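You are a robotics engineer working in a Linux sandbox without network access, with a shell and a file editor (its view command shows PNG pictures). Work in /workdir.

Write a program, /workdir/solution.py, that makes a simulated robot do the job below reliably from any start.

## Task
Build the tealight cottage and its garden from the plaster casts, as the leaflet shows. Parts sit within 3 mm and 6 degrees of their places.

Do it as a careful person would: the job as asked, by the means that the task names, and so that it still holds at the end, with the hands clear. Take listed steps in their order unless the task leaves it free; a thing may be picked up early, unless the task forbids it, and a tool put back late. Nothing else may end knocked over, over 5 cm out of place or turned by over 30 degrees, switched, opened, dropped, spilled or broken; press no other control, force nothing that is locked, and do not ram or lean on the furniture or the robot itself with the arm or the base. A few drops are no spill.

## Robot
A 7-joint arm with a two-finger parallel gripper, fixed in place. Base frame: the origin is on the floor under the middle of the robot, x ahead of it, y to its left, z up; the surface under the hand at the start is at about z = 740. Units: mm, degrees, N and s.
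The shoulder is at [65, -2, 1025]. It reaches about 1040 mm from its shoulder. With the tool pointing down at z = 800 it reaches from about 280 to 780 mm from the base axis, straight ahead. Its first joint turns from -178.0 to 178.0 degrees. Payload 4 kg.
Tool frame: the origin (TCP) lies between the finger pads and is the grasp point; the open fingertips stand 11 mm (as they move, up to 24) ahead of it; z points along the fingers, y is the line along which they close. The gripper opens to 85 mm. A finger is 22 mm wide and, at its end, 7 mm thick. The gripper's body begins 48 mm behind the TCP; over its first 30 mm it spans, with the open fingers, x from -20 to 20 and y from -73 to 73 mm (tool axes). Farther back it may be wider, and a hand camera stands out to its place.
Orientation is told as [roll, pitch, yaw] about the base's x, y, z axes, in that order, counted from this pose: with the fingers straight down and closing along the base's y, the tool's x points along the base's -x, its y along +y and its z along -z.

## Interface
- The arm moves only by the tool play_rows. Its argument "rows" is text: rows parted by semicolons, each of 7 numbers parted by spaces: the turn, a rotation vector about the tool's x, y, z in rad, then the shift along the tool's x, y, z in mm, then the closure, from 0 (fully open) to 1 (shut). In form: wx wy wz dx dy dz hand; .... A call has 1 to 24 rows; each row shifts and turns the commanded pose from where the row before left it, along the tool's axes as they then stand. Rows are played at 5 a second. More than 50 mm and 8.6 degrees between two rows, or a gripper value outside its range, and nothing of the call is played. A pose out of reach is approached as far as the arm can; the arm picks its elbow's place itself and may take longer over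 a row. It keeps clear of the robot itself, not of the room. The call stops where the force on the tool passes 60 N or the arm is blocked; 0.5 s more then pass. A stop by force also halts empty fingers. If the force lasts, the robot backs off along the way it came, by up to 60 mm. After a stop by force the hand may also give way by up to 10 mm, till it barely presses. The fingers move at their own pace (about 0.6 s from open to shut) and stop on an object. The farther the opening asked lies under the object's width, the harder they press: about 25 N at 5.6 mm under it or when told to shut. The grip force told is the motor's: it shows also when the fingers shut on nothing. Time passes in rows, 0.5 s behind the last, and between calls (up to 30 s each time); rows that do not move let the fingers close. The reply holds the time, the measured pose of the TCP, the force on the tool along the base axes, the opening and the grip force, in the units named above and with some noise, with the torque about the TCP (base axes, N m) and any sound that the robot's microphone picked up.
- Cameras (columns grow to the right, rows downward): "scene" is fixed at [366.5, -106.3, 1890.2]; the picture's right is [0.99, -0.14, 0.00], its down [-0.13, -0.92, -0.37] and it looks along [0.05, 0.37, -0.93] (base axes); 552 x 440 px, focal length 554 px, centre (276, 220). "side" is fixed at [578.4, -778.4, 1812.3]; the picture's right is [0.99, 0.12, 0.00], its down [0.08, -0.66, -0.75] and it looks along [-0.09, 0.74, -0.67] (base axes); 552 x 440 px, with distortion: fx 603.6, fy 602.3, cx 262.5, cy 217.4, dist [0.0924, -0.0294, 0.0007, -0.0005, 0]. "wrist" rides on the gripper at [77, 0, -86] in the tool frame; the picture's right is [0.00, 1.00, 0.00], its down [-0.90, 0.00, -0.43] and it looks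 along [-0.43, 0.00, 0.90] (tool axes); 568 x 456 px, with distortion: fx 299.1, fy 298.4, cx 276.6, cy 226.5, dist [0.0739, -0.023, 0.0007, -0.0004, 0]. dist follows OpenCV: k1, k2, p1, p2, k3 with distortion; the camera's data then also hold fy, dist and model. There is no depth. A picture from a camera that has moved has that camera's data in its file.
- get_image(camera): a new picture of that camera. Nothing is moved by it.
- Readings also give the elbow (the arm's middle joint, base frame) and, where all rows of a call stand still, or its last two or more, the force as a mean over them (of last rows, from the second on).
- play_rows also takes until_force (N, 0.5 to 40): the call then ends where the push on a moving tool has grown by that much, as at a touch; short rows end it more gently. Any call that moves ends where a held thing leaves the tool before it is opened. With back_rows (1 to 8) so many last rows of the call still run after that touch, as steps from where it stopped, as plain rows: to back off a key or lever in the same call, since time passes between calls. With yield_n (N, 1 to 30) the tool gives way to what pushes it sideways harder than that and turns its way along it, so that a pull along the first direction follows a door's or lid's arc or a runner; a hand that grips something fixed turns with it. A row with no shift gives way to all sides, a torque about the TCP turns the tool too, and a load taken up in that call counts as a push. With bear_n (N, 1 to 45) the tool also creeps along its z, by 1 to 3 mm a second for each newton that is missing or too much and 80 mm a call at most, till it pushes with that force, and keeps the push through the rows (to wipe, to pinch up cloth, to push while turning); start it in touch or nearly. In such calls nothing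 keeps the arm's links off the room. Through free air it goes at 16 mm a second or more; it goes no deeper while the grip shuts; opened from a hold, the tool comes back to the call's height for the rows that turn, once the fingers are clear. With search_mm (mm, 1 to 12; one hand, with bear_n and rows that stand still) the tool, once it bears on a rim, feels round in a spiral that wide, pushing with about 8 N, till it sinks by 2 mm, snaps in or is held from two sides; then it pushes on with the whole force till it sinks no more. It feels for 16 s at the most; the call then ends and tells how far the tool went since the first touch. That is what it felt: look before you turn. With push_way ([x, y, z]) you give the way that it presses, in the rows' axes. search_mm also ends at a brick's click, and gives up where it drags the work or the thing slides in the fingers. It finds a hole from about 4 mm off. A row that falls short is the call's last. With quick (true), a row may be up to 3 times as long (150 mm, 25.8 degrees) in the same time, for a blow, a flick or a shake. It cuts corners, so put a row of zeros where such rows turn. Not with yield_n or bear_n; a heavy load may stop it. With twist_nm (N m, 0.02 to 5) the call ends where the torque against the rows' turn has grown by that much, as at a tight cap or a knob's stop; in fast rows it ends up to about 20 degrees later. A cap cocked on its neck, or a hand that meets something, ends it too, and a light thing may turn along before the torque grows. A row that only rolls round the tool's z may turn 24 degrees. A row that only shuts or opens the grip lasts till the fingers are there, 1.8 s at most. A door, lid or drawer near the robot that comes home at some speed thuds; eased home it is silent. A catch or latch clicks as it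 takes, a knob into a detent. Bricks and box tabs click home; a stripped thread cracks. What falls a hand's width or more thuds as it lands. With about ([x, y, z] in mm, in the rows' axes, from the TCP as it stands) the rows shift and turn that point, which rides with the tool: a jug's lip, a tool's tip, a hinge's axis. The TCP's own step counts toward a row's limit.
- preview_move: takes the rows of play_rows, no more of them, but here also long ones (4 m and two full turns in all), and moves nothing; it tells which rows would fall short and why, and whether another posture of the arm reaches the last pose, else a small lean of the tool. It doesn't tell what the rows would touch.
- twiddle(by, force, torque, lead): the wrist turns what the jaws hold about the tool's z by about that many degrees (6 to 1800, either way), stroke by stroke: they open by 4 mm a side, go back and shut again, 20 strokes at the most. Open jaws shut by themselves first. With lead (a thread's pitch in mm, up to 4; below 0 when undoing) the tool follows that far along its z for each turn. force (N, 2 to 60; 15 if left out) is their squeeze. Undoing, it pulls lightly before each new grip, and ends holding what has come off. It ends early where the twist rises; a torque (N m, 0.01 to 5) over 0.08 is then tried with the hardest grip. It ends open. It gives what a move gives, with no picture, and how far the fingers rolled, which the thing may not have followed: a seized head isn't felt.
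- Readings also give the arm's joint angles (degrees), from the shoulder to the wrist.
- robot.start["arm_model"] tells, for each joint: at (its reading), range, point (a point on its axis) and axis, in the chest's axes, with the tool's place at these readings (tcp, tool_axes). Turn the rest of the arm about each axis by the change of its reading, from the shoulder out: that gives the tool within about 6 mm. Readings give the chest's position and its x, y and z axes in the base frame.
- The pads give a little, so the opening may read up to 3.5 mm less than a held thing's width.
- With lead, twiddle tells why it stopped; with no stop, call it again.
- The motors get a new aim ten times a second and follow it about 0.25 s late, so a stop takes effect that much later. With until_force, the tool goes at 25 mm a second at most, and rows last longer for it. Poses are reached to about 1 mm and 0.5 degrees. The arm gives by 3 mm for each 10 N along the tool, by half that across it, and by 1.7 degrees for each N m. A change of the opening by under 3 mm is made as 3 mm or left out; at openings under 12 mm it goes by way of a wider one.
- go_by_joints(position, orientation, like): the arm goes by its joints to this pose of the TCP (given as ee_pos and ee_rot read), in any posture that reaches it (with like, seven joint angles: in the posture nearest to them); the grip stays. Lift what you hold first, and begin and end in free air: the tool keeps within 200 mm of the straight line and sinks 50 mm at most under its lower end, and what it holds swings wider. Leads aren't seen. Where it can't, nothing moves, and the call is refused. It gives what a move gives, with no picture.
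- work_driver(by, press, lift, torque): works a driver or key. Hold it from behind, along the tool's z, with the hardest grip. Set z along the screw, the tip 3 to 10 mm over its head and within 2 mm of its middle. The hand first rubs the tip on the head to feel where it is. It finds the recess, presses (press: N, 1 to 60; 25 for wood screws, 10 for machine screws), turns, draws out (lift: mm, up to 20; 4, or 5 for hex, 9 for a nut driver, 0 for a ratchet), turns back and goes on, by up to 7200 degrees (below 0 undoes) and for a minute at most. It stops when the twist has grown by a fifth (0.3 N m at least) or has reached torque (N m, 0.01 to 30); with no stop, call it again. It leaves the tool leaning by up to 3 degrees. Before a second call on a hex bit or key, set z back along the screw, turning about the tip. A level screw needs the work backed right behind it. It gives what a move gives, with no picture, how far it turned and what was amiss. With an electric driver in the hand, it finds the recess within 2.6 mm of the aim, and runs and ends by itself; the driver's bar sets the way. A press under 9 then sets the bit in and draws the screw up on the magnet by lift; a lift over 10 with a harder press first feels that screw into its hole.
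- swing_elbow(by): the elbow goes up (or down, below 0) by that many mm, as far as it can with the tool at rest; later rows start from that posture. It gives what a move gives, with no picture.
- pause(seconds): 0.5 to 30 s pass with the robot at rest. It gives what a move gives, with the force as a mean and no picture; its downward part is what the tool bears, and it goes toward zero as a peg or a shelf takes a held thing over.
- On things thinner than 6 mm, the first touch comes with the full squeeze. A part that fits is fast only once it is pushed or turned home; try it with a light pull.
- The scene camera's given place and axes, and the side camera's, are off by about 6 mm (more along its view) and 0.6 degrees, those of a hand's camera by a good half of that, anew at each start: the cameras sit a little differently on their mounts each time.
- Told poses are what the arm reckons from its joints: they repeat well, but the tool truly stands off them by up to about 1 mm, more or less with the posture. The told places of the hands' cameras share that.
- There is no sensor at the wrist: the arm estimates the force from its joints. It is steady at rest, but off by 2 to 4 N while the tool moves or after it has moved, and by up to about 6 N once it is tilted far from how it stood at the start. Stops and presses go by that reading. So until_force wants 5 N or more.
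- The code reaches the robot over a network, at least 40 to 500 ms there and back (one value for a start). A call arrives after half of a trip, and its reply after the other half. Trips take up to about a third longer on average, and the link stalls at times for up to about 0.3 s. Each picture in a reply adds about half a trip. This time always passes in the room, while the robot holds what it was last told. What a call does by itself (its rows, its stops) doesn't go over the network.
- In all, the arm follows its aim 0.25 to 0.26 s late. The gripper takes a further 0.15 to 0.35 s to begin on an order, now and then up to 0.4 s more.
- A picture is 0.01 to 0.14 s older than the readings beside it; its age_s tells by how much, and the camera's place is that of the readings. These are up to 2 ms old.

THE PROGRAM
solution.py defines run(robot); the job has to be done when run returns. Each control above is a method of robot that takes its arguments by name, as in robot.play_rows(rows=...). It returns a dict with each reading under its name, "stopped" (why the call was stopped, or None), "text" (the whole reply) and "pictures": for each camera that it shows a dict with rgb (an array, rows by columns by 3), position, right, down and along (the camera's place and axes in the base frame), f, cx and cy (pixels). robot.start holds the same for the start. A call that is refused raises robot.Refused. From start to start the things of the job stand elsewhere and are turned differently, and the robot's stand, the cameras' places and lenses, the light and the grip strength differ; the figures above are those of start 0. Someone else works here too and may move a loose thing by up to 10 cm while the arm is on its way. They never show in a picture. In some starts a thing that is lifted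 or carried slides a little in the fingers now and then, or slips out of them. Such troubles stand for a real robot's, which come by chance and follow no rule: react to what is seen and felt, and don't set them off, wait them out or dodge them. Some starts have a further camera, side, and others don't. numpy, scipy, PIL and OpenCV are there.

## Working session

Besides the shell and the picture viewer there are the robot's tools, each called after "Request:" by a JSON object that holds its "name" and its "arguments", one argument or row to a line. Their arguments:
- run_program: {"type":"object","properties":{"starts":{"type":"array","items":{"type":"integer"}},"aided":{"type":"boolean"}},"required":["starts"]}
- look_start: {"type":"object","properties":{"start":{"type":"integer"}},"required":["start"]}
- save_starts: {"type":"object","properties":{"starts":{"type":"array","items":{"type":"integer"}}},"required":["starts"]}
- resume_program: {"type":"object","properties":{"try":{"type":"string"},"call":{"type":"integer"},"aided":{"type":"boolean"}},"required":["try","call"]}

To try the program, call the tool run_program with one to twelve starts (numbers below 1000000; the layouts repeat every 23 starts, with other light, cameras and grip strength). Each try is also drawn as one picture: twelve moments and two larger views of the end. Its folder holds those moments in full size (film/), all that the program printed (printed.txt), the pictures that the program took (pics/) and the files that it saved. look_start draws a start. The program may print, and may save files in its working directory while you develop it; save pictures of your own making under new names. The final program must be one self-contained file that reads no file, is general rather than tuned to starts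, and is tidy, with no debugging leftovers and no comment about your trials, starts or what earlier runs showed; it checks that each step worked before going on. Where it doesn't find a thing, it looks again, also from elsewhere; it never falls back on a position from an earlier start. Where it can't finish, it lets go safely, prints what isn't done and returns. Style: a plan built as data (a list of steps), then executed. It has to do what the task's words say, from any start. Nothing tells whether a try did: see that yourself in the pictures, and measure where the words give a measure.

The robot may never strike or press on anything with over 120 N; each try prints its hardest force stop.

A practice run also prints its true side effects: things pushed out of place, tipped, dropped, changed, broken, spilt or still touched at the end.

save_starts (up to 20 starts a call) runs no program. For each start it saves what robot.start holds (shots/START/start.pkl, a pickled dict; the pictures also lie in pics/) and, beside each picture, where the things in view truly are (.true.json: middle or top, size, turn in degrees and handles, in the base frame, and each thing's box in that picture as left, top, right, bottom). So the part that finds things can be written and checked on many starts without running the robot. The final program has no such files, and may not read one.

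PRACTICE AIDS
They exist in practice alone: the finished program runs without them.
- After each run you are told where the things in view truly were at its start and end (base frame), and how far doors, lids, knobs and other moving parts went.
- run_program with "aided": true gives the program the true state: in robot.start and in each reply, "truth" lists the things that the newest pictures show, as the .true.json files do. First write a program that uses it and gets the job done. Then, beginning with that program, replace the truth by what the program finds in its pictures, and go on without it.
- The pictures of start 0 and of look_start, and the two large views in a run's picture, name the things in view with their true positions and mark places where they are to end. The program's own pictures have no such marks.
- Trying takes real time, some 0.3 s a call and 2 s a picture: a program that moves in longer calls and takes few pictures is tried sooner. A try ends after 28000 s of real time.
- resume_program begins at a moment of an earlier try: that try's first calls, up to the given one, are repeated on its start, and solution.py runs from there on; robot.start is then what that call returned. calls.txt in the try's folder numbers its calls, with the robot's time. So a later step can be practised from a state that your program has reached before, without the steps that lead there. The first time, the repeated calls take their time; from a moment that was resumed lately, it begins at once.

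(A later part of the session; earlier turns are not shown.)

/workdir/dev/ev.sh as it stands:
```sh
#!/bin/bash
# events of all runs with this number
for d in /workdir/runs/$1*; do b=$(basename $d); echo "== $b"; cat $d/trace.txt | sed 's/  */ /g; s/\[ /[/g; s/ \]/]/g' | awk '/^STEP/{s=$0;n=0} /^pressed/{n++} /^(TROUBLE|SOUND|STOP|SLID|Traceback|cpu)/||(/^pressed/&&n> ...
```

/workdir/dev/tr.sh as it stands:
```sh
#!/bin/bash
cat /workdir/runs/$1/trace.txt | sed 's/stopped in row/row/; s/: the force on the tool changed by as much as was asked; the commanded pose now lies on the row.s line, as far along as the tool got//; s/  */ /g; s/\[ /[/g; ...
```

```bash
cd /workdir && cat src/b_view.py src/e_find.py
```

```text
# ---------------------------------------------------------------- pictures

class View:
    """One picture with its camera. `told` is the camera's pose as reported, `T` as calibrated."""

    def __init__(self, picture, correction=np.eye(4)):
        self.rgb = np.asarray(picture["rgb"])
        axes = np.array([picture["right"], picture["down"], picture["along"]], float).T
        self.told = pose(picture["position"], Rotation.from_matrix(axes).as_matrix())
        self.T = self.told @ correction
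        self.focal = np.array([picture["f"], picture.get("fy", picture["f"])], float)
        self.middle = np.array([picture["cx"], picture["cy"]], float) + PIXEL_ORIGIN
        self.dist = np.array(picture.get("dist", np.zeros(5)), float)
        self.size = np.array(self.rgb.shape[1::-1])
        self.screens = []

    @property
    def eye(self):
        return self.T[:3, 3]

    def pixels(self, local):
        """Pixels of points in the camera's frame."""
        k1, k2, p1, p2, k3 = self.dist
        z = np.maximum(local[..., 2], 1e-3)
        x, y = np.clip(local[..., 0] / z, -1.6, 1.6), np.clip(local[..., 1] / z, -1.6, 1.6)
        r2 = x * x + y * y
        radial = 1 + r2 * (k1 + r2 * (k2 + r2 * k3))
        u = x * radial + 2 * p1 * x * y + p2 * (r2 + 2 * x * x)
        v = y * radial + p1 * (r2 + 2 * y * y) + 2 * p2 * x * y
        return np.stack([u, v], axis=-1) * self.focal + self.middle

    def project(self, points):
        return self.pixels(apply(inv(self.T), points))

    def within(self, pixels, margin=0):
        return ((pixels >= margin) & (pixels <= self.size - 1 - margin)).all(axis=-1)

    def rays(self, pixels):
        plain = (np.asarray(pixels, float).reshape(-1, 1, 2) - self.middle) / self.focal
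        plain = cv2.undistortPoints(plain, np.eye(3), self.dist).reshape(-1, 2)
        return np.c_[plain, np.ones(len(plain))] @ self.T[:3, :3].T

    def on_level(self, pixels, z):
        rays = self.rays(pixels)
        return self.eye + rays * ((z - self.eye[2]) / np.minimum(rays[:, 2:], -1e-3))

    @cached_property
    def tones(self):
        """Brightness and two colour differences, as floats."""
        return cv2.cvtColor(self.rgb.astype(np.float32), cv2.COLOR_RGB2YCrCb)

    def sample(self, image, pixels, how=cv2.INTER_LINEAR):
        grid = pixels.reshape(-1, pixels.shape[-2], 2).astype(np.float32)
        values = cv2.remap(image, grid[..., 0], grid[..., 1], how, borderMode=cv2.BORDER_REPLICATE)
        return values.reshape(pixels.shape[:-1] + image.shape[2:])

    def edges_of(self, shape, T, others=()):
        """A placed shape's visible edge points (own frame), with their pixels and normals in the picture."""
        points, tangents = shape.seen_from(apply(inv(T), self.eye))
        world = apply(T, points)
        pixels = self.project(world)
        way = self.project(world + 0.2 * tangents @ T[:3, :3].T) - pixels
        keep = self.within(pixels, 4) & (apply(inv(self.T), world)[:, 2] > 20)
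        normals = unit(way)[:, ::-1] * (1, -1)
        for other, place in list(others) + self.screens:
            if keep.any():
                back = inv(place)
                keep[keep] = ~other.hides(apply(back, self.eye), apply(back, world[keep]))
        weights = np.minimum(np.linalg.norm(way, axis=1) / 0.2 * shape.step / 3, 1)
        if shape.matt and keep.any():
            covered = paint(np.zeros(self.rgb.shape[:2], np.uint8), [self.project(apply(T, s.points)) for s in shape.material], 1)
            weights[self.sample(cv2.erode(covered, np.ones((5, 5))), pixels[None])[0] > 0] *= 0.2
        return points[keep], pixels[keep], normals[keep], weights[keep]

    def contrast(self, pixels, normals):
        """How much the picture changes across these places."""
        along = normals[..., ::-1] * (1, -1)
        step = sum(side * self.sample(self.tones, pixels + side * normals + k * along) for side in (-1, 1) for k in (-1.3, 0, 1.3)) / 3
        return np.sqrt(step[..., 0] ** 2 + CHROMA_WEIGHT * (step[..., 1:] ** 2).sum(-1))

    def find_edges(self, pixels, normals, reach):
        """Looks along the normals for steps in the picture: their distances and strengths."""
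        steps = np.arange(-reach - 1, reach + 1.01, 0.5)
        across = pixels[:, None] + steps[:, None] * normals[:, None]
        along = (normals[:, ::-1] * (1, -1))[:, None]
        profile = sum(self.sample(self.tones, across + k * along, cv2.INTER_CUBIC) for k in (-1.3, 0, 1.3)) / 3
        slope = (profile[:, 3:] + profile[:, 2:-1] - profile[:, 1:-2] - profile[:, :-3]) / 2
        strength = np.sqrt(slope[..., 0] ** 2 + CHROMA_WEIGHT * (slope[..., 1:] ** 2).sum(-1))
        places = (steps[1:-2] + steps[2:-1]) / 2
        left, mid, right = strength[:, :-2], strength[:, 1:-1], strength[:, 2:]
        merit = np.sqrt(mid) * ((mid >= left) & (mid > right)) * np.exp(-0.5 * (places[1:-1] / (0.6 * reach)) ** 2)
        rows, best = np.arange(len(pixels)), merit.argmax(axis=1)
        a, b, c = left[rows, best], mid[rows, best], right[rows, best]
        found = places[1:-1][best] + 0.25 * (a - c) / np.minimum(a - 2 * b + c, -1e-6)
        return np.clip(found, -reach, reach), b * (merit[rows, best] > 0)


def paint(image, outlines, value):
    for outline in outlines:
        hull = cv2.convexHull(np.clip(outline, -4000, 4000).astype(np.float32))
        cv2.fillConvexPoly(image, np.round(hull * 8).astype(np.int32), value, shift=3)
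    return image


def crowded(pixels, normals, gap=2.6):
    """Marks edge points that have another edge running close beside them in the picture."""
    marks = np.zeros(len(pixels), bool)
    i, j = cKDTree(pixels).query_pairs(5.0, output_type="ndarray").T
    apart = np.abs(((pixels[j] - pixels[i]) * normals[i]).sum(1))
    sideways = np.abs(((pixels[j] - pixels[i]) * normals[i][:, ::-1] * (1, -1)).sum(1))
    close = (np.abs((normals[i] * normals[j]).sum(1)) > 0.9) & (apart > 0.35 + 0.2 * sideways) & (apart < gap)
    marks[i[close]] = marks[j[close]] = True
    return marks


Fit = namedtuple("Fit", "values support evidence")


def fit_edges(scenes, sigmas, start=None, reaches=(6, 4, 2.5, 2, 2)):
    """Finds the numbers that lay the models' edges on those of the pictures.

    scenes(values) lists (view, camera pose, shape, pose, other bodies); sigmas tell how far each
    number is expected to lie from zero. The result also holds the share of the edges that were met,
    and how many more were met than chance would give.
    """
    sigmas = np.asarray(sigmas, float)
    free = np.flatnonzero(sigmas > 0)
    values = np.zeros(len(sigmas)) if start is None else np.array(start, float)
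    for reach in reaches:
        targets = []
        for view, camera, shape, T, others in scenes(values):
            view.T = camera
            points, pixels, normals, weights = view.edges_of(shape, T, others)
            if len(points):
                weights = weights * np.where(crowded(pixels, normals), 0.1, 1)
                found, strength = view.find_edges(pixels, normals, reach)
                clear = strength ** 2 / (strength ** 2 + EDGE_FLOOR ** 2)
                targets.append((points, normals, (pixels * normals).sum(1) + found, weights, clear))
            else:
                targets.append((points, normals, weights, weights, weights))
        weights, clear = (np.concatenate([t[k] for t in targets]) for k in (3, 4))
        if weights.sum() < 5:
            return Fit(values, 0.0, 0.0)

        def misses(trial):
            return np.concatenate([(view.pixels(apply(inv(camera) @ T, t[0])) * t[1]).sum(1) - t[2]
                                   for (view, camera, _, T, _), t in zip(scenes(trial), targets)])

        miss = misses(values)
        slopes = np.stack([(misses(values + 0.01 * np.eye(len(values))[k]) - miss) / 0.01 for k in free], axis=1)
        step = np.zeros(len(free))
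        for scale in np.geomspace(reach / 2, reach / 6, 6):
            trust = weights * clear / (1 + ((miss + slopes @ step) / scale) ** 2) ** 2 / EDGE_SIGMA ** 2
            normal = slopes.T @ (slopes * trust[:, None]) + np.diag(sigmas[free] ** -2.0)
            step = -np.linalg.solve(normal, slopes.T @ (trust * miss) + values[free] / sigmas[free] ** 2)
        values[free] += step
        miss = miss + slopes @ step
    met = weights * clear * (np.abs(miss) < 0.8)
    return Fit(values, float(met.sum() / weights.sum()), float(met.sum() - CHANCE * weights.sum()))
# ---------------------------------------------------------------- finding things on the table

CELL = 2.0
LOOSE_HEIGHT = 72.0
TINT_SPREAD = np.array([0.25, 0.15, 0.5])
LEAFLET_PROFILE = [(-3, 0), (125, 265), (300, 265), (300, 0)]


class Thing:
    """Something in the room: one of the kit's kinds, or clutter (kind None) that only has to be avoided."""

    def __init__(self, kind, T, shape=None):
        self.kind, self.T, self.shape = kind, T, shape or kind.shape

    @property
    def centre(self):
        return apply(self.T, self.shape.centre)

    @property
    def body(self):
        return self.shape, self.T


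def tints(rgb):
    """Per pixel, on log scales: blue against red, green against both, and brightness."""
    r, g, b = np.log(cv2.GaussianBlur(rgb.astype(np.float32), (0, 0), 0.7) + 6).transpose(2, 0, 1)
    return np.dstack([b - r, g - (r + b) / 2, (r + g + b) / 3])


def table_tint(views):
    """The colour of the table top, which is the bluest large area in the pictures."""
    values = np.vstack([tints(view.rgb)[::4, ::4].reshape(-1, 3) for view in views])
    return np.median(values[values[:, 0] > np.percentile(values[:, 0], 92) - 0.12], axis=0)


def is_table(tint):
    """For tints taken relative to the table's."""
    return np.hypot(np.minimum(tint[..., 0], tint[..., 0] / 2), 1.3 * tint[..., 1]) < 0.165


def without_specks(mask, least):
    _, labels, stats, _ = cv2.connectedComponentsWithStats(mask.astype(np.uint8), connectivity=4)
    return mask & (stats[:, cv2.CC_STAT_AREA] >= least)[labels]


def table_outline(view):
    """The table's rough outline, from a fixed camera's picture."""
    top = is_table(tints(view.rgb) - table_tint([view]))
    top = without_specks(cv2.morphologyEx(top.astype(np.uint8), cv2.MORPH_OPEN, np.ones((5, 5))) > 0, 1500)
    return cv2.convexHull(view.on_level(np.argwhere(top)[::5, ::-1], TABLE)[:, :2].astype(np.float32))


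def grown(mask, cells):
    return cv2.dilate(mask.astype(np.uint8), np.ones((2 * cells + 1, 2 * cells + 1))) > 0


def cast_on_table(eye, points):
    """Where the lines from an eye through points meet the table."""
    return eye[:2] + (points[:, :2] - eye[:2]) * (eye[2] - TABLE) / np.maximum(eye[2] - points[:, 2:], 20)


def hand_mask(view):
    shape, tool = view.screens[0]
    mask = paint(np.zeros(view.rgb.shape[:2], np.uint8), [view.project(apply(tool, s.points)) for s in shape.solids], 1)
    return grown(mask, 7)


class Chart:
    """Pictures laid flat on the table. In each layer, 1 is covered by something, -1 bare and 0 unknown."""

    def __init__(self, views, table):
        reach = np.vstack([view.eye[:2] + 1.1 * (view.eye[2] - TABLE) * np.array([[-1], [1]]) for view in views])
        self.origin = reach.min(0)
        cells = np.stack(np.meshgrid(*(np.arange(a, b, CELL) for a, b in zip(self.origin, reach.max(0)))), axis=-1)
        points = np.dstack([cells, np.full(cells.shape[:2], TABLE)])
        self.eyes, self.layers, self.tints = [view.eye for view in views], [], []
        self.bare = np.zeros(cells.shape[:2], bool)
        for view in views:
            pixels = view.project(points)
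            tint = view.sample(tints(view.rgb) - table.astype(np.float32), pixels)
            seen = view.within(pixels, 2) & (view.sample(hand_mask(view).astype(np.uint8), pixels) == 0)
            bare = without_specks(seen & is_table(tint), 300 / CELL ** 2)
            tint[..., 2] -= np.median(tint[bare, 2]) if bare.any() else 0
            self.layers.append(np.where(bare, -1, seen).astype(np.int8))
            self.tints.append(tint.astype(np.float16))
            self.bare |= seen & ~grown(without_specks(seen & ~bare, 80 / CELL ** 2), 1)
        self.top = cv2.convexHull(np.argwhere(cv2.erode(self.bare.astype(np.uint8), np.ones((7, 7))))[:, ::-1])[:, 0]
        inside = paint(np.zeros(self.bare.shape, np.uint8), [self.top], 1)
        for layer in self.layers:
            layer *= inside.astype(np.int8)

    def cells(self, xy):
        return (np.asarray(xy)[..., :2] - self.origin) / CELL

    def shadow(self, k, shape, T):
        return [self.cells(cast_on_table(self.eyes[k], apply(T, s.points))) for s in shape.material]

    def explain(self, thing):
        """Takes a thing's outline out of each layer."""
        for k, layer in enumerate(self.layers):
            mask = paint(np.zeros(layer.shape, np.uint8), self.shadow(k, *thing.body), 1)
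            layer[grown(mask, 2) & (layer > 0)] = 0
        foot = paint(np.zeros(self.bare.shape, np.uint8), [self.cells(apply(thing.T, thing.shape.corners))], 1)
        self.bare |= grown(foot, 3)

    def blobs(self):
        """The patches of table that no picture shows bare, the largest first, as lists of cells."""
        covered = ((np.array(self.layers) > 0).any(axis=0) & ~self.bare).astype(np.uint8)
        count, labels = cv2.connectedComponents(cv2.morphologyEx(covered, cv2.MORPH_OPEN, np.ones((3, 3))), connectivity=4)
        cells = np.argwhere(labels)
        found = [cells[labels[tuple(cells.T)] == k][:, ::-1] for k in range(1, count)]
        return sorted((b for b in found if len(b) * CELL ** 2 > 90), key=len, reverse=True)

    def tint_of(self, blob):
        x, y = blob.T
        return np.median(np.vstack([t[y, x][layer[y, x] > 0] for t, layer in zip(self.tints, self.layers)]).astype(float), axis=0)

    def match(self, blob, shape, T):
        """Slides a posed shape over a blob: how well its outline agrees at best (-1 to 1), and its pose there."""
        low, high = blob.min(0), blob.max(0)
        middle = (low + high) // 2
        play = np.maximum((high - low - np.ptp(apply(T, shape.corners)[:, :2], axis=0) / CELL) // 2, 0).astype(int) + 4
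        T = shift(*(self.origin + middle * CELL), TABLE) @ T
        agreed = known = 0.0
        for k, layer in enumerate(self.layers):
            if layer[blob[:, 1], blob[:, 0]].mean() > 0.3:
                outlines = self.shadow(k, shape, T)
                corner = np.floor(np.vstack(outlines).min(0)).astype(int) - 4
                size = np.ceil(np.vstack(outlines).max(0)).astype(int) + 5 - corner
                inner = paint(np.zeros(size[::-1], np.uint8), [o - corner for o in outlines], 1)
                outer = cv2.dilate(inner, np.ones((7, 7))).astype(np.float32)
                window = cv2.warpAffine(layer.astype(np.int16), np.c_[np.eye(2), play - corner].astype(float),
                                        tuple(map(int, size + 2 * play)), flags=cv2.INTER_NEAREST).astype(np.float32)
                agreed = agreed + cv2.matchTemplate(window, 2 * inner - outer, cv2.TM_CCORR)
                known = known + cv2.matchTemplate(0.85 * np.abs(window) + 0.15, outer, cv2.TM_CCORR)
        if np.isscalar(known):
            return -1.0, T
        y, x = np.unravel_index(np.argmax(agreed / known), known.shape)
        return float((agreed / known)[y, x]), shift(*(CELL * (np.array([x, y]) - play))) @ T

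    def recognise(self, blob, kind):
        """How well a blob reads as a thing of this kind, and the thing."""
        odd = 0.04 * (((self.tint_of(blob) - kind.tint) / TINT_SPREAD) ** 2).sum()
        angle = cv2.minAreaRect(blob)[2]
        merit, best = 0.0, None
        for n, rest in enumerate(kind.rests):
            foot = cv2.contourArea(cv2.convexHull(apply(rest, kind.shape.corners)[:, :2].astype(np.float32)))
            if odd < 0.35 and 0.2 * foot < len(blob) * CELL ** 2 < 2 * foot + 6000:
                yaws = [0] if kind.turns is ROUND and abs(rest[2, 2]) > 0.99 else range(0, 360 if n else 180, 15)
                for yaw in yaws:
                    score, T = self.match(blob, kind.shape, turn(z=angle + yaw) @ rest)
                    if score - odd - 0.08 * (n > 0) > merit:
                        merit, best = score - odd - 0.08 * (n > 0), Thing(kind, T)
        return merit, best

    def find(self, wanted):
        """Finds things of the wanted kinds (listed as often as they occur), the surest first."""
        wanted, found = list(wanted), []
        for _ in range(2):
            readings = [(*self.recognise(blob, kind), n) for n, blob in enumerate(self.blobs()) for kind in set(wanted)]
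            taken = set()
            for merit, thing, n in sorted(readings, key=lambda r: -r[0]):
                if merit > 0.55 and n not in taken and thing.kind in wanted:
                    taken.add(n)
                    wanted.remove(thing.kind)
                    found.append(thing)
                    self.explain(thing)
            if not taken:
                break
        return found

    def leaflet(self, robot):
        """The leaflet's stand, if it shows: a very large patch with a straight edge toward the robot."""
        for blob in self.blobs()[:1]:
            if len(blob) * CELL ** 2 > 45000:
                rim = self.origin + CELL * blob[grown(self.bare, 1)[blob[:, 1], blob[:, 0]]]
                lines = []
                for yaw in heading(rim.mean(0) - robot[:2]) + np.arange(-55, 55, 0.5):
                    back, along = (rim @ spin((0, 0, yaw))[:2, :2]).T
                    steps = np.round(back / 4)
                    values, counts = np.unique(steps, return_counts=True)
                    front = 4 * values[counts.argmax()]
                    lines.append((counts.max(), yaw, front, along[np.abs(back - front) < 6]))
                _, yaw, front, along = max(lines, key=lambda line: line[0])
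                points = [(front + back, end, z) for end in (along.min(), along.max()) for back, z in LEAFLET_PROFILE]
                thing = Thing(None, flat(0, 0, TABLE, yaw), Shape([Solid(points)]))
                self.explain(thing)
                return [thing]
        return []

    def clutter(self):
        """Whatever else covers the table, as boxes to keep clear of."""
        things = []
        for blob in self.blobs():
            middle, size, yaw = cv2.minAreaRect(blob)
            place = flat(*(self.origin + CELL * np.array(middle)), TABLE, yaw)
            things.append(Thing(None, place, Shape([box(*(CELL * np.array(size) + 2), (0, LOOSE_HEIGHT))])))
        return things


Sighting = namedtuple("Sighting", "support T evidence")


def locate(kind, T, views, sigmas, others=(), reaches=(6, 4, 2.5, 2, 2), axes=None):
    """Refines a pose by edges. The sigmas hold for motions in `axes`, by default upright at the thing's middle."""
    frame = shift(*apply(T, kind.shape.centre)) if axes is None else axes
    local = inv(frame) @ T
    fit = fit_edges(lambda d: [(view, view.T, kind.shape, frame @ nudge(d) @ local, others) for view in views], sigmas, reaches=reaches)
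    return Sighting(fit.support, frame @ nudge(fit.values) @ local, fit.evidence)


def lookalikes(kind, T):
    """A part's pose, followed by those in which it has the same outline."""
    middle = shift(*kind.shape.centre)
    return [T] + [T @ middle @ twin @ inv(middle) for twin in kind.twins]


def slide(view, shape, T, ways, others):
    """Tries a part's outline at shifts along some directions.

    Returns how clearly it shows where it is expected, how clearly at the best shift, and that shift.
    """
    points, pixels, normals, weights = view.edges_of(shape, T, others)
    world, results = apply(T, points), [(0.0, 0.0, STILL)]
    for way in ways if len(points) else ():
        telling = weights * np.minimum(np.abs(((view.project(world + way) - pixels) * normals).sum(1)), 0.8) ** 2
        shifts = np.arange(-5, 14, 0.25)
        moved = view.project(world + shifts[:, None, None] * way)
        before, at, behind = (view.contrast(moved + k * normals, normals) for k in (-2, 0, 2))
        scores = np.maximum(at - (before + behind) / 2, 0) / (at + 4) @ telling / telling.sum()
        results.append((scores[np.abs(shifts) <= 0.5].max(), scores.max(), shifts[scores.argmax()] * way))
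    return max(results, key=lambda result: result[1])


def redness(thing, views, others):
    """How red a wall is where a door would be."""
    values = [0.0]
    for view in views:
        eye = apply(inv(thing.T), view.eye)
        points = apply(thing.T, [(x, 3.5 * np.sign(eye[1]), z) for x in (-4, 0, 4) for z in range(13, 32, 3)])
        pixels = view.project(points)
        shown = view.within(pixels, 3) & (abs(unit(eye)[1]) > 0.2)
        for shape, T in list(others) + view.screens:
            shown &= ~shape.hides(apply(inv(T), view.eye), apply(inv(T), points))
        values += list(-view.sample(tints(view.rgb), pixels)[shown, 1])
    return np.median(values)


def racked_parts(rack, views):
    """The parts that stand in the rack."""
    found = {}
    for n in list(range(len(SLOTS))) * 2:
        found.pop(n, None)
        place, others = rack.T @ SLOTS[n], [t.body for t in (rack, *found.values())]
        fits = [(*locate(kind, place, views, [4, 0.7, 0, 0, 0, 0.7], others, (6, 3, 2), axes=place)[:2], kind)
                for kind in (FENCE, SIDE_WALL, WINDOW_WALL)]
        support, T, kind = max(fits, key=lambda fit: fit[0])
        trace("slot", n, kind.name, np.round([f[0] for f in fits], 2))
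        if support > 0.55:
            found[n] = Thing(kind, T)
    for thing in found.values():
        if thing.kind is WINDOW_WALL and redness(thing, views, [t.body for t in (rack, *found.values()) if t is not thing]) > 0.04:
            thing.kind = DOOR_WALL
    return list(found.values())


def calibrate(far, near, guess):
    """Fits the base and the hand camera's mount together. Returns (support, base pose, camera correction)."""
    results = []
    for T in (guess, guess @ BASE.twins[0]):
        def scenes(views):
            return lambda d: [(view, view.told @ nudge(d[6:]), BASE.shape, T @ nudge(d[:6]), ()) for view in views]
        sigmas = [8, 8, 0, 0, 0, 4, 4, 4, 4, 0.4, 0.4, 0.4]
        fit = fit_edges(scenes(far), sigmas, reaches=(10, 7, 4))
        fit = fit_edges(scenes(far + near), sigmas, fit.values, reaches=(8, 6, 4, 3))
        fit = fit_edges(scenes(near), sigmas, fit.values, reaches=(3, 2, 2))
        results.append((fit.support, T @ nudge(fit.values[:6]), nudge(fit.values[6:])))
    return max(results, key=lambda r: r[0])
```

```bash
cd /workdir && dev/ev.sh 028; cat dev/off.py dev/sh.py dev/t_debug.py dev/build.py
```

```text
== 028_start18
STEP ridge @324
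   SLID [-0. -0. -1.5] [0. 0. 0.]
STEP back slab @353
   grasp True 1.9 22 lean 30 8 tips 0 38
STEP front slab @404
   grasp True 1.9 22 lean 30 8 tips 0 38
STEP right fir @564
   cpu 79
== 028_start19
STEP ridge @407
   SLID [0. -0. -3.] [0. 0. 1.]
   TROUBLE the part is not in the hand as expected T0 @438
   SLID [-0. -0. -1.7] [0. 0. 0.]
   pressed None [0.2 0.3 1.7] [0.22 -0.21 1.48] depth 22.3
STEP back slab @514
   grasp True 2.2 22 lean 40 2 tips 0 38
STEP front slab @562
   grasp True 2.0 22 lean 30 8 tips 0 38
STEP right fir @733
   cpu 84
== 028_start20
STEP front right post @111
   SLID [-0. -0. 13.8] [0. 0. 0.]
   pressed stopped in row 7: the force on the tool changed by as much as was asked; the commanded pose now lies on the row's line, as far along as the tool got [0.3 -0.5 -0.
   pressed stopped in row 8: the force on the tool changed by as much as was asked; the commanded pose now lies on the row's line, as far along as the tool got [1.6 -1. -1.7
   pressed stopped in row 6: the force on the tool changed by as much as was asked; the commanded pose now lies on the row's line, as far along as the tool got [0.7 -0.2 0.1
   TROUBLE it does not go in T0 @174
   SLID [-0. 0. 2.] [0. 0. -0.]
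   pressed None [0.2 -1.6 0.4] [-0.16 0.25 -0.05] depth 8.8
STEP back left post @287
   SLID [-0.5 0. 2.2] [0. -20. -19.]
STEP left gable @451
   SLID [-0.9 0. 10.5] [0. -10. -10.]
   TROUBLE the part is not in the hand as expected T1 @465
   SLID [-1.9 -0. 10.6] [0. -10. -10.]
STEP ridge @570
   SLID [-0.3 0. 1.7] [0. -10. -10.]
STEP back slab @603
   grasp True 1.9 22 lean 30 8 tips 0 38
STEP front slab @657
   TROUBLE the slab is not where it was T2 @668
   grasp True 1.9 22 lean 30 8 tips 0 38
STEP right fir @869
   cpu 115
== 028_start21
STEP window wall @202
   SLID [-0. 0. 10.] [0. 0. 0.]
   SLID [-0. -0. 4.5] [0. 0. 1.]
   pressed stopped in row 9: the force on the tool changed by as much as was asked; the commanded pose now lies on the row's line, as far along as the tool got [-1. -0.5 -1.
   SLID [-0. 0. 1.5] [0. 0. -0.]
   pressed stopped in row 10: the force on the tool changed by as much as was asked; the commanded pose now lies on the row's line, as far along as the tool got [0.6 1. -0.2
   SLID [-0. 0. 2.] [0. 0. -0.]
   pressed stopped in row 12: the force on the tool changed by as much as was asked; the commanded pose now lies on the row's line, as far along as the tool got [-0.7 -1.1 -
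   TROUBLE it does not go in T0 @238
   SLID [-0. -0. 6.5] [0. 0. 0.]
   TROUBLE no grasp suits it T1 @365
   TROUBLE no grasp suits it T2 @479
   TROUBLE no grasp suits it T3 @594
   cpu 157
== 028_start22
STEP back right post @141
   STOP @155 stopped in row 1: the held thing left the tool; the commanded pose is now the measured one
   TROUBLE the part is not in the hand as expected T0 @160
   SLID [-0. 0. 11.2] [0. -10. -9.]
   SLID [0. -0. -1.2] [0. -0. -1.]
STEP left wall @313
   STOP @330 stopped in row 6: the held thing left the tool; the commanded pose is now the measured one
   TROUBLE the arm stopped: stopped in row 6: the held thing left the tool; the commanded pose is now the measured one T1 @330
   SLID [-0. -0. 3.5] [0. -0. 0.]
   pressed stopped in row 8: the force on the tool changed by as much as was asked; the commanded pose now lies on the row's line, as far along as the tool got [0.7 0.2 1.6]
   pressed stopped in row 11: the force on the tool changed by as much as was asked; the commanded pose now lies on the row's line, as far along as the tool got [0.5 -0.1 -0
   SLID [-0. 0. 7.2] [0. -0. -0.]
   TROUBLE the part is not in the hand as expected T2 @433
   pressed None [0.7 0.2 0.8] [-0.08 0.15 0.64] depth 56
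STEP right wall @524
   TROUBLE no grasp suits it T3 @524
   TROUBLE no grasp suits it T4 @641
   TROUBLE no grasp suits it T5 @759
   TROUBLE no grasp suits it T6 @877
   cpu 211
== 028_start23
STEP front right post @120
   STOP @136 stopped in row 8: the held thing left the tool; the commanded pose is now the measured one
   TROUBLE the arm stopped: stopped in row 8: the held thing left the tool; the commanded pose is now the measured one T0 @136
STEP back left post @240
   grasp False 4.5 17.8 lean 30 60 tips 90 0
   TROUBLE the arm stopped: fell short T1 @267
   TROUBLE it found no way there; nothing moved T2 @272
   TROUBLE it found no way there; nothing moved T3 @277
   TROUBLE it found no way there; nothing moved T4 @282
   cpu 87
== 028_start25
STEP left wall @229
   SLID [0. 0. -1.2] [0. -0. -0.]
STEP ridge @367
   grasp True 4.9 15.7 lean 12 10 tips 4 0
STEP back slab @390
   grasp True 2.2 22 lean 10 28 tips 0 38
STEP front slab @420
   grasp True 1.9 22 lean 30 8 tips 0 38
STEP right fir @596
   TROUBLE the fir is not where it was T0 @608
   pressed stopped in row 6: the force on the tool changed by as much as was asked; the commanded pose now lies on the row's line, as far along as the tool got [-0.1 -0.1 -0
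   SLID [-0. -0. -1.] [0. 20. 21.]
   pressed stopped in row 6: the force on the tool changed by as much as was asked; the commanded pose now lies on the row's line, as far along as the tool got [0.7 -0.5 0.]
   pressed stopped in row 6: the force on the tool changed by as much as was asked; the commanded pose now lies on the row's line, as far along as the tool got [0.3 0.1 -0.9
   TROUBLE it does not go in T1 @705
   TROUBLE the arm stopped: fell short T2 @745
   TROUBLE the arm stopped: fell short T3 @764
   cpu 98
== 028_start27
STEP front left post @84
   SLID [-0. 0. 9.5] [0. 0. 0.]
   SLID [-0. -0. 2.] [0. 0. -0.]
STEP back left post @168
   SLID [-0. 0. 12.8] [0. -10. -9.]
   TROUBLE the part is not in the hand as expected T0 @199
   pressed None [0.8 0. 0.8] [0.25 0.04 -0.03] depth 8.8
STEP right wall @342
   SLID [-0. -0. 3.5] [0. -0. 0.]
STEP right gable @441
   SLID [-0.1 0. 6.5] [0. -0. -1.]
STEP ridge @472
   grasp True 4.3 15.7 lean 4 0 tips 4 0
STEP back slab @506
   grasp True 2.9 22 lean 30 8 tips 0 38
   SLID [-2.1 -0. 6.1] [0. -30. 8.]
STEP front slab @542
   SLID [-0. 0. 3.] [0. -0. -0.]
   SLID round [-0. -0.9 -0.2 -3.6 0. 0.] 0.61
   grasp True 1.9 22 lean 30 8 tips 0 38
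   STOP @570 stopped in row 1: the held thing left the tool; the commanded pose is now the measured one
   SLID [-0.3 -0. -1.] [0. 30. 30.]
STEP left chimney pot @592
   SLID [0. -0. -1.7] [0. 0. -0.]
STEP right fence @706
   STOP @722 stopped in row 7: the held thing left the tool; the commanded pose is now the measured one
   TROUBLE the arm stopped: stopped in row 7: the held thing left the tool; the commanded pose is now the measured one T1 @722
STEP right fir @853
   cpu 119
== 028_start29
STEP tealight @52
   TROUBLE the tealight is not where it was T0 @65
STEP back right post @189
   SLID [0. -0. 1.5] [0. 0. 0.]
   pressed None [-0.3 -0.9 0.2] [-0.09 -0.23 0.22] depth 8.8
STEP left gable @367
   TROUBLE the part is not in the hand as expected T1 @382
STEP ridge @496
   SLID [0. -0. 1.8] [0. 0. 0.]
STEP back slab @526
   grasp True 2.2 22 lean 30 8 tips 0 38
   SLID [2.7 -0. 4.8] [0. 30. -8.]
STEP front slab @555
   grasp True 2.6 22 lean 20 18 tips 0 38
STEP right fir @740
   cpu 106
import pickle,numpy as np,sys,glob,time,os
exec('\n'.join(open(f).read() for f in sorted(glob.glob('/workdir/src/*.py'))))
np.set_printoptions(precision=2,suppress=True,linewidth=200,legacy='1.25')
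KINDS={k.name:k for k in PARTS+[BASE,RACK]}
def unpack(p): return p and (Thing(KINDS[p[0]],p[1]) if p[0] else Thing(None,p[1],Shape([Solid(p[2])])))
class Run:
    def __init__(s,r):
        s.d=r if os.path.isdir(r) else glob.glob('/workdir/runs/%s*'%r)[0]
        s.log,s.K=pickle.load(open(s.d+'/log.pkl','rb'));s.shows,s.corr=pickle.load(open(s.d+'/shows.pkl','rb'))
        s.saves=pickle.load(open(s.d+'/saves.pkl','rb'))
        s.tools=[l[2]@inv(CAMERA_MOUNT) for l in s.log]
    def view(s,i):
        _,rgb,told,op=s.log[i]
        p=dict(s.K,rgb=cv2.imdecode(rgb,1),position=told[:3,3],right=told[:3,0],down=told[:3,1],along=told[:3,2])
        v=View(p,s.corr);v.tool=s.tools[i];v.opening=op;v.screens=[(finger_screen(int(round(op))),v.tool)];return v
    def sweeps(s):
        hi=[abs(T[2,3]-1050)<3 and abs(180-lean(T)-25.5)<2 for T in s.tools];out=[]
        for k,g in itertools.groupby(range(len(hi)),lambda i:hi[i]):
            g=list(g)
            if k and len(g)>4: out.append(g)
        return out
    def builder(s,name):
        S=s.saves[name];b=Builder.__new__(Builder)
        start=pickle.load(open('/workdir/shots/0/start.pkl','rb'))
        b.arm=Arm(type('R',(),dict(start=start)))
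        b.base,b.rack=unpack(S['base']),unpack(S['rack']);b.loose=[unpack(p) for p in S['loose']];b.clutter=[unpack(p) for p in S['clutter']]
        b.built={STEPS[n]:T for n,T in S['built'].items()};b.table=S['table'];b.outline=S['outline'];b.held=b.grasp=None
        return b
def tile(ims,n,f='/workdir/view/a.png'):
    rows=[]
    for i in range(0,len(ims),n):
        q=ims[i:i+n];h=max(x.shape[0] for x in q);rows.append(np.hstack([cv2.copyMakeBorder(x,0,h-x.shape[0],0,2,0) for x in q]))
    w=max(x.shape[1] for x in rows)
    cv2.imwrite(f,np.vstack([cv2.copyMakeBorder(x,0,2,0,w-x.shape[1],0) for x in rows]))
def chart_im(ch,things=()):
    im=np.zeros(ch.bare.shape+(3,),'uint8');im[(np.array(ch.layers)>0).any(0)]=(90,90,90);im[ch.bare]=(120,70,30)
    for th in things:
        for s in th.shape.material: cv2.polylines(im,[cv2.convexHull(ch.cells(apply(th.T,s.points)).round().astype('int32'))],True,(0,255,255) if th.kind else (0,0,255))
    x,y,w,h=cv2.boundingRect(ch.top);return im[y:y+h,x:x+w][::-1]
# python3 dev/sh.py run ncols scale idx...   (idx: show index, or vN for a whole view)
import sys,pickle,glob,cv2,numpy as np
r=glob.glob('/workdir/runs/%s*'%sys.argv[1])[0];n=int(sys.argv[2]);size=float(sys.argv[3])
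log,K=pickle.load(open(r+'/log.pkl','rb'));shows,corr=pickle.load(open(r+'/shows.pkl','rb'))
ims=[]
for a in sys.argv[4:]:
    vi,P,name=(int(a[1:]),np.zeros((0,2)),'') if a[0]=='v' else shows[int(a.rstrip('n'))][:3]
    im=np.clip((cv2.imdecode(log[vi][1],1)[:,:,::-1]/255.)**0.7*255,0,255).astype('uint8')
    lo,hi=(np.maximum(P.min(0)-22,0).astype(int),np.minimum(P.max(0)+22,(568,456)).astype(int)) if len(P) else (np.array([0,0]),np.array([568,456]))
    sc=size/max(hi-lo)
    im=cv2.resize(im[lo[1]:hi[1],lo[0]:hi[0]],None,fx=sc,fy=sc,interpolation=cv2.INTER_CUBIC)
    if a[-1]!='n':
        for u in ((P-lo+0.5)*sc-0.5): cv2.circle(im,(int(round(u[0]*16)),int(round(u[1]*16))),16,(0,0,255),-1,cv2.LINE_AA,4)
    cv2.putText(im,a+' '+name,(3,14),0,0.5,(0,255,255),1);ims.append(im)
rows=[]
for i in range(0,len(ims),n):
    q=ims[i:i+n];h=max(x.shape[0] for x in q);rows.append(np.hstack([cv2.copyMakeBorder(x,0,h-x.shape[0],0,2,0) for x in q]))
w=max(x.shape[1] for x in rows)
cv2.imwrite('/workdir/view/a.png',np.vstack([cv2.copyMakeBorder(x,0,2,0,w-x.shape[1],0) for x in rows]))
def _debug():
    import pickle,time,traceback,base64
    global trace,run
    np.set_printoptions(precision=2,suppress=True,linewidth=200,legacy='1.25')
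    calls=[];log=[];lines=[];shows=[];state={'calls':0};saves={}
    KINDS={k.name:k for k in PARTS+[BASE,RACK]}
    look=Arm.look
    def mylook(self):
        v=look(self);v.index=len(log);log.append(('v',cv2.imencode('.png',v.rgb)[1],v.told,v.opening));return v
    Arm.look=mylook
    def pack(t): return t and (t.kind and t.kind.name,t.T,None if t.kind else t.shape.corners)
    def unpack(p): return p and (Thing(KINDS[p[0]],p[1]) if p[0] else Thing(None,p[1],Shape([Solid(p[2])])))
    def save(name):
        b=state['b']
        saves[name]=dict(calls=state['calls'],base=pack(b.base),rack=pack(b.rack),loose=[pack(t) for t in b.loose],clutter=[pack(t) for t in b.clutter],
            built={s.name:T for s,T in b.built.items()},corr=b.arm.correction,bias=b.arm.bias,table=b.table,outline=b.outline,closure=b.arm.closure,strength=b.arm.strength,
            scene=state['scene'],taken=b.taken_at,held=pack(b.held),grasp=b.grasp and (b.grasp.kind.name,b.grasp.tool,b.grasp.width,b.grasp.contact),step=state.get('step'))
    init=Builder.__init__
    def myinit(self,robot):
        if RESUME:
            S=pickle.loads(base64.b64decode(RESUME));state['calls']=S['calls'];state['first']=S['step']
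            robot.start['pictures']=dict(robot.start.get('pictures') or {},**S['scene'])
        state['scene']={k:dict(v) for k,v in robot.start['pictures'].items()}
        init(self,robot);state['b']=self
        if RESUME:
            self.base,self.rack=unpack(S['base']),unpack(S['rack']);self.loose=[unpack(p) for p in S['loose']];self.clutter=[unpack(p) for p in S['clutter']]
            self.built={STEPS[n]:T for n,T in S['built'].items()};self.arm.correction=S['corr'];self.table=S['table'];self.calibrated=True;self.arm.closure=S['closure']
            self.arm.bias=S['bias'];self.taken_at=S['taken'];self.held=unpack(S['held']);self.grasp=S['grasp'] and Grasp(KINDS[S['grasp'][0]],*S['grasp'][1:])
            self.arm.strength=S.get('strength',25);self.arm.gauge_strength=lambda:None
            survey=self.survey
            def first(): 
                self.survey=survey
                if S['mode']=='trouble': self.free_hand();survey()
                if S['mode']=='survey': survey()
            self.survey=first
    Builder.__init__=myinit
    see=Builder.see_through
    def mysee(self,step):
        if step in self.built: return
        state['step']=step.name;save(step.name);lines.append('STEP %s @%d'%(step.name,state['calls']));see(self,step)
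        if step.name==STOP: raise KeyboardInterrupt
    Builder.see_through=mysee
    def trace(*w,show=None):
        tag=''
        if w[0]=='STEP': return
        if w[0]=='TROUBLE':
            n='T%d'%sum(k[0]=='T' for k in saves);save(n);w=w+(n,'@%d'%state['calls'])
        if show:
            v,shape,T,others=show;tag='[%d/%d] '%(len(shows),v.index)
            shows.append((v.index,v.edges_of(shape,T,others)[1],str(w[0]),T))
        lines.append(tag+' '.join(str(x) for x in w))
    class Counted:
        def __init__(self,robot): self.r=robot;self.start=dict(robot.start);self.Refused=robot.Refused
        def __getattr__(self,n):
            f=getattr(self.r,n)
            def g(**k):
                state['calls']+=1;r=f(**k);state['clock']=r.get('clock')
                t=r.get('text','');calls.append((n,k,{a:b for a,b in r.items() if a!='pictures'}))
                extra=[l for l in t.split('\n') if 'sound' in l or 'heard' in l or 'thud' in l]
                if extra: lines.append('SOUND @%d '%state['calls']+' '.join(extra))
                if r.get('stopped') and 'as much as was asked' not in r['stopped']: lines.append('STOP @%d '%state['calls']+r['stopped'])
                return r
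            return g
    real=run
    def run(robot):
        t0=time.process_time()
        try: real(Counted(robot))
        except KeyboardInterrupt: pass
        except Exception:
            lines.append(traceback.format_exc());print('CRASH',lines[-1][-120:])
        b=state['b']
        print('built',len(b.built),'N',b.arm.strength,'presses',sum(l.startswith('pressed') for l in lines))
        open('trace.txt','w').write('\n'.join(lines)+'\ncpu %.0f\n'%(time.process_time()-t0))
        pickle.dump((log,{k:v for k,v in state['scene']['wrist'].items() if k!='rgb'}),open('log.pkl','wb'))
        pickle.dump((shows,b.arm.correction),open('shows.pkl','wb'));pickle.dump(calls,open('calls.pkl','wb'));pickle.dump(saves,open('saves.pkl','wb'))
_debug()
# build.py [debug|file] [stop=STEP] [from=RUN:NAME[:survey]]
import glob,sys,pickle,base64
fs=sorted(glob.glob('/workdir/src/*.py'))
txt='\n\n'.join(open(f).read().rstrip()+'\n' for f in fs)
opt=dict(a.split('=') for a in sys.argv[2:])
res=None
if 'from' in opt:
    r,n,*m=opt['from'].split(':');d=glob.glob('/workdir/runs/%s*'%r)[0]
    S=pickle.load(open(d+'/saves.pkl','rb'))[n];S['mode']=m[0] if m else 'trouble' if n[0]=='T' else 'step'
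    res=base64.b64encode(pickle.dumps(S)).decode();print(d.split('/')[-1],'call',S['calls'])
if len(sys.argv)>1: txt=txt.replace('.join(undone)','.join(undone[:2])')
if len(sys.argv)>1: txt+='\n\nRESUME=%r\nSTOP=%r\n'%(res,opt.get('stop'))+open('/workdir/dev/t_debug.py' if sys.argv[1]=='debug' else sys.argv[1]).read()
if len(sys.argv)==1:
    import re
    txt=txt.replace('\n\ndef trace(*words, show=None):\n    pass\n','')
    txt=re.sub(r'^ *trace\(.*\n','',txt,flags=re.M);compile(txt,'solution.py','exec');assert 'trace' not in txt
open('/workdir/solution.py','w').write(txt)
```

```bash
cd /workdir && dev/tr.sh 028_start21 | awk '/^STEP window wall/,0' | cut -c1-220 | head -90
```

```text
STEP window wall @202
[46/65] pin window wall 0.99 [59.] [0.2 0.1 0. -0. 0. 0.1]
grasp True 0.2 6.85 lean 0 0 tips 0 0
[47/66] between 0.76 [-0.17 -0.14 0.01 -0. -0.01 -0.13] [-0.28 0.34 0.11 -0.17 -0.42 0.11]
opening 6.8 22.0 [0.3 0.1 -0.1]
[48/67] hold 0.85 [0.02 -0. 0. -0.03 0.02 -0.11] 0.55 0.55 [-0. 0. 0.2]
SLID [-0. 0. 10.] [0. 0. 0.]
[49/68] hold 0.67 [0.08 -0.1 0.01 0.02 -0.01 -0.09] 0.12 0.34 [-0. 0. 10.]
base 0.97 [-0.22 -0.24 -0.05 0.01 0.01 -0.02]
[50/68] guide back left post 0.89 [-0.19 -0.13 0.]
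[51/68] guide back right post 0.6 [0. -0.03 0.]
miss [0.33 1.54 3.36] [-0.03 0.03 -0.39] stray 1.60
[52/69] hold 0.7 [0.06 -0.11 0.01 0.02 -0.01 -0.08] 0.29 0.32 [0. 0. 1.]
base 0.97 [-0.05 0.01 -0.01 0.03 0.03 0.03]
[53/69] guide back left post 0.85 [-0.17 -0.18 0.]
[54/69] guide back right post 0.92 [-0. -0.04 0.]
miss [-0. -0.36 -0.35] [0.47 -0.08 0.16] stray 0.36
[55/70] hold 0.65 [0.04 -0.11 0. 0.01 -0.01 -0.04] 0.31 0.31 [0. 0. 0.]
base 0.97 [0.05 0.22 0.07 0.02 -0.01 -0.01]
[56/70] guide back left post 0.89 [-0.23 -0.15 0.]
[57/70] guide back right post 0.99 [0. 0.17 -0.]
miss [-0.14 0.14 0.15] [-0.01 0.02 0.3] stray 0.29
pressed row 10 [-0.6 0.6 -1.4] [-0.45 0.48 46.25] depth 56
SLID [-0. -0. 4.5] [0. 0. 1.]
[58/71] hold 0.63 [-0.02 -0.04 -0.01 -0.02 0.01 0.01] 0.11 0.38 [-0. -0. 4.5]
base 0.96 [-0.23 -0.11 -0.17 0.01 0.03 -0.01]
[59/71] guide back left post 0.84 [-0.23 -0.1 0.]
[60/71] guide back right post 0.33 [0. 0.09 -0.]
miss [-0.41 0.73 -2.3] [-0.18 -0.12 0.28] stray 0.86
[61/72] hold 0.6 [0.02 -0.05 -0. -0.02 0. -0.01] 0.33 0.33 [0. 0. -0.2]
base 0.97 [0.28 -0.04 0.04 0.02 -0.01 0.01]
[62/72] guide back left post 0.85 [-0.2 -0.02 0.]
[63/72] guide back right post 0.9 [0. -0.03 0.]
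miss [-0.03 -0.84 -0.28] [0.51 0.59 -0.38] stray 0.86
[64/73] hold 0.61 [-0. -0.06 -0.01 -0.02 0.01 0.02] 0.32 0.32 [0. 0. -0.2]
base 0.97 [-0.07 0.04 0.22 -0. -0.02 -0.01]
[65/73] guide back left post 0.89 [-0.12 -0.09 0.]
[66/73] guide back right post 0.99 [0. 0.13 -0.]
miss [-0.26 0.11 -0.72] [0.04 0.7 0.28] stray 0.37
pressed row 9 [-1. -0.5 -1.] [-0.15 0.08 47.18] depth 56
SLID [-0. 0. 1.5] [0. 0. -0.]
[67/74] hold 0.66 [0.04 -0. 0. -0. -0. 0.01] 0.14 0.36 [-0. 0. 1.5]
base 0.97 [0.07 0.13 -0.04 0.01 -0. 0.]
[68/74] guide back left post 0.87 [-0.22 -0.12 0.]
[69/74] guide back right post 0.99 [-0. 0.1 -0.]
miss [0.01 0.08 0.1] [0.08 0.68 0.27] stray 0.33
pressed row 10 [0.6 1. -0.2] [-0.36 0.85 43.9] depth 56
SLID [-0. 0. 2.] [0. 0. -0.]
[70/75] hold 0.59 [0.07 -0.02 0. -0.01 -0. 0.03] 0.15 0.35 [-0. 0. 2.]
base 0.97 [0.11 -0.03 -0. 0.01 0.02 0.01]
[71/75] guide back left post 0.87 [-0.21 -0.16 0.]
[72/75] guide back right post 0.97 [0.01 0.24 -0.]
miss [-0.1 0.27 -0.22] [0.09 0.67 0.41] stray 0.47
[73/76] hold 0.63 [0.05 -0.06 0. -0. -0.01 0.] 0.34 0.34 [-0. -0. -0.3]
base 0.97 [-0.24 -0.09 0.01 -0.01 0. -0.01]
[74/76] guide back left post 0.89 [-0.24 -0.15 0.]
[75/76] guide back right post 0.49 [0. 0.13 -0.]
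miss [0.37 0.03 0.29] [-0.46 -0.53 -0.22] stray 0.41
pressed row 12 [-0.7 -1.1 -1.7] [0.31 -0.03 38.69] depth 56
TROUBLE it does not go in T0 @238
elbow 17 6
SLID [-0. -0. 6.5] [0. 0. 0.]
[76/77] hold 0.64 [0.03 -0.14 0. -0.01 -0. -0.08] 0.11 0.31 [-0. -0. 6.5]
elbow 11 6
base 0.96 [0.78 0.47 -0.12 -0.04 -0.01 0.06]
slot 0 side wall [0.24 0.9 0.71]
slot 1 window wall [0.29 0.77 0.91]
slot 2 side wall [0.31 0.9 0.65]
slot 3 side wall [0.31 0.89 0.56]
slot 4 fence [0.85 0.37 0.29]
slot 5 fence [0.83 0.37 0.33]
slot 0 side wall [0.24 0.9 0.71]
slot 1 window wall [0.29 0.77 0.91]
slot 2 side wall [0.31 0.9 0.65]
slot 3 side wall [0.31 0.89 0.56]
slot 4 fence [0.85 0.37 0.29]
slot 5 fence [0.83 0.37 0.33]
stock 5 [('side wall', 304.0, 526.0, 0), ('door wall', 278.0, 495.0, 0), ('side wall', 252.0, 465.0, 0), ('side wall', 225.0, 435.0, 0), ('fence', 199.0, 405.0, 0), ('fence', 172.0, 375.0, 0), ('gable', 106.0, 529.0, 0),
elbow 9 3
base 0.96 [-0.17 0.19 0.03 0.03 -0.01 -0.06]
elbow 9 4
slot 0 side wall [0.25 0.79 0.61]
slot 1 window wall [0.34 0.68 0.81]
slot 2 side wall [0.27 0.87 0.58]
slot 3 side wall [0.29 0.87 0.56]
slot 4 fence [0.78 0.4 0.32]
slot 5 fence [0.82 0.37 0.32]
slot 0 side wall [0.25 0.79 0.61]
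slot 1 window wall [0.34 0.68 0.81]
slot 2 side wall [0.27 0.87 0.58]
```

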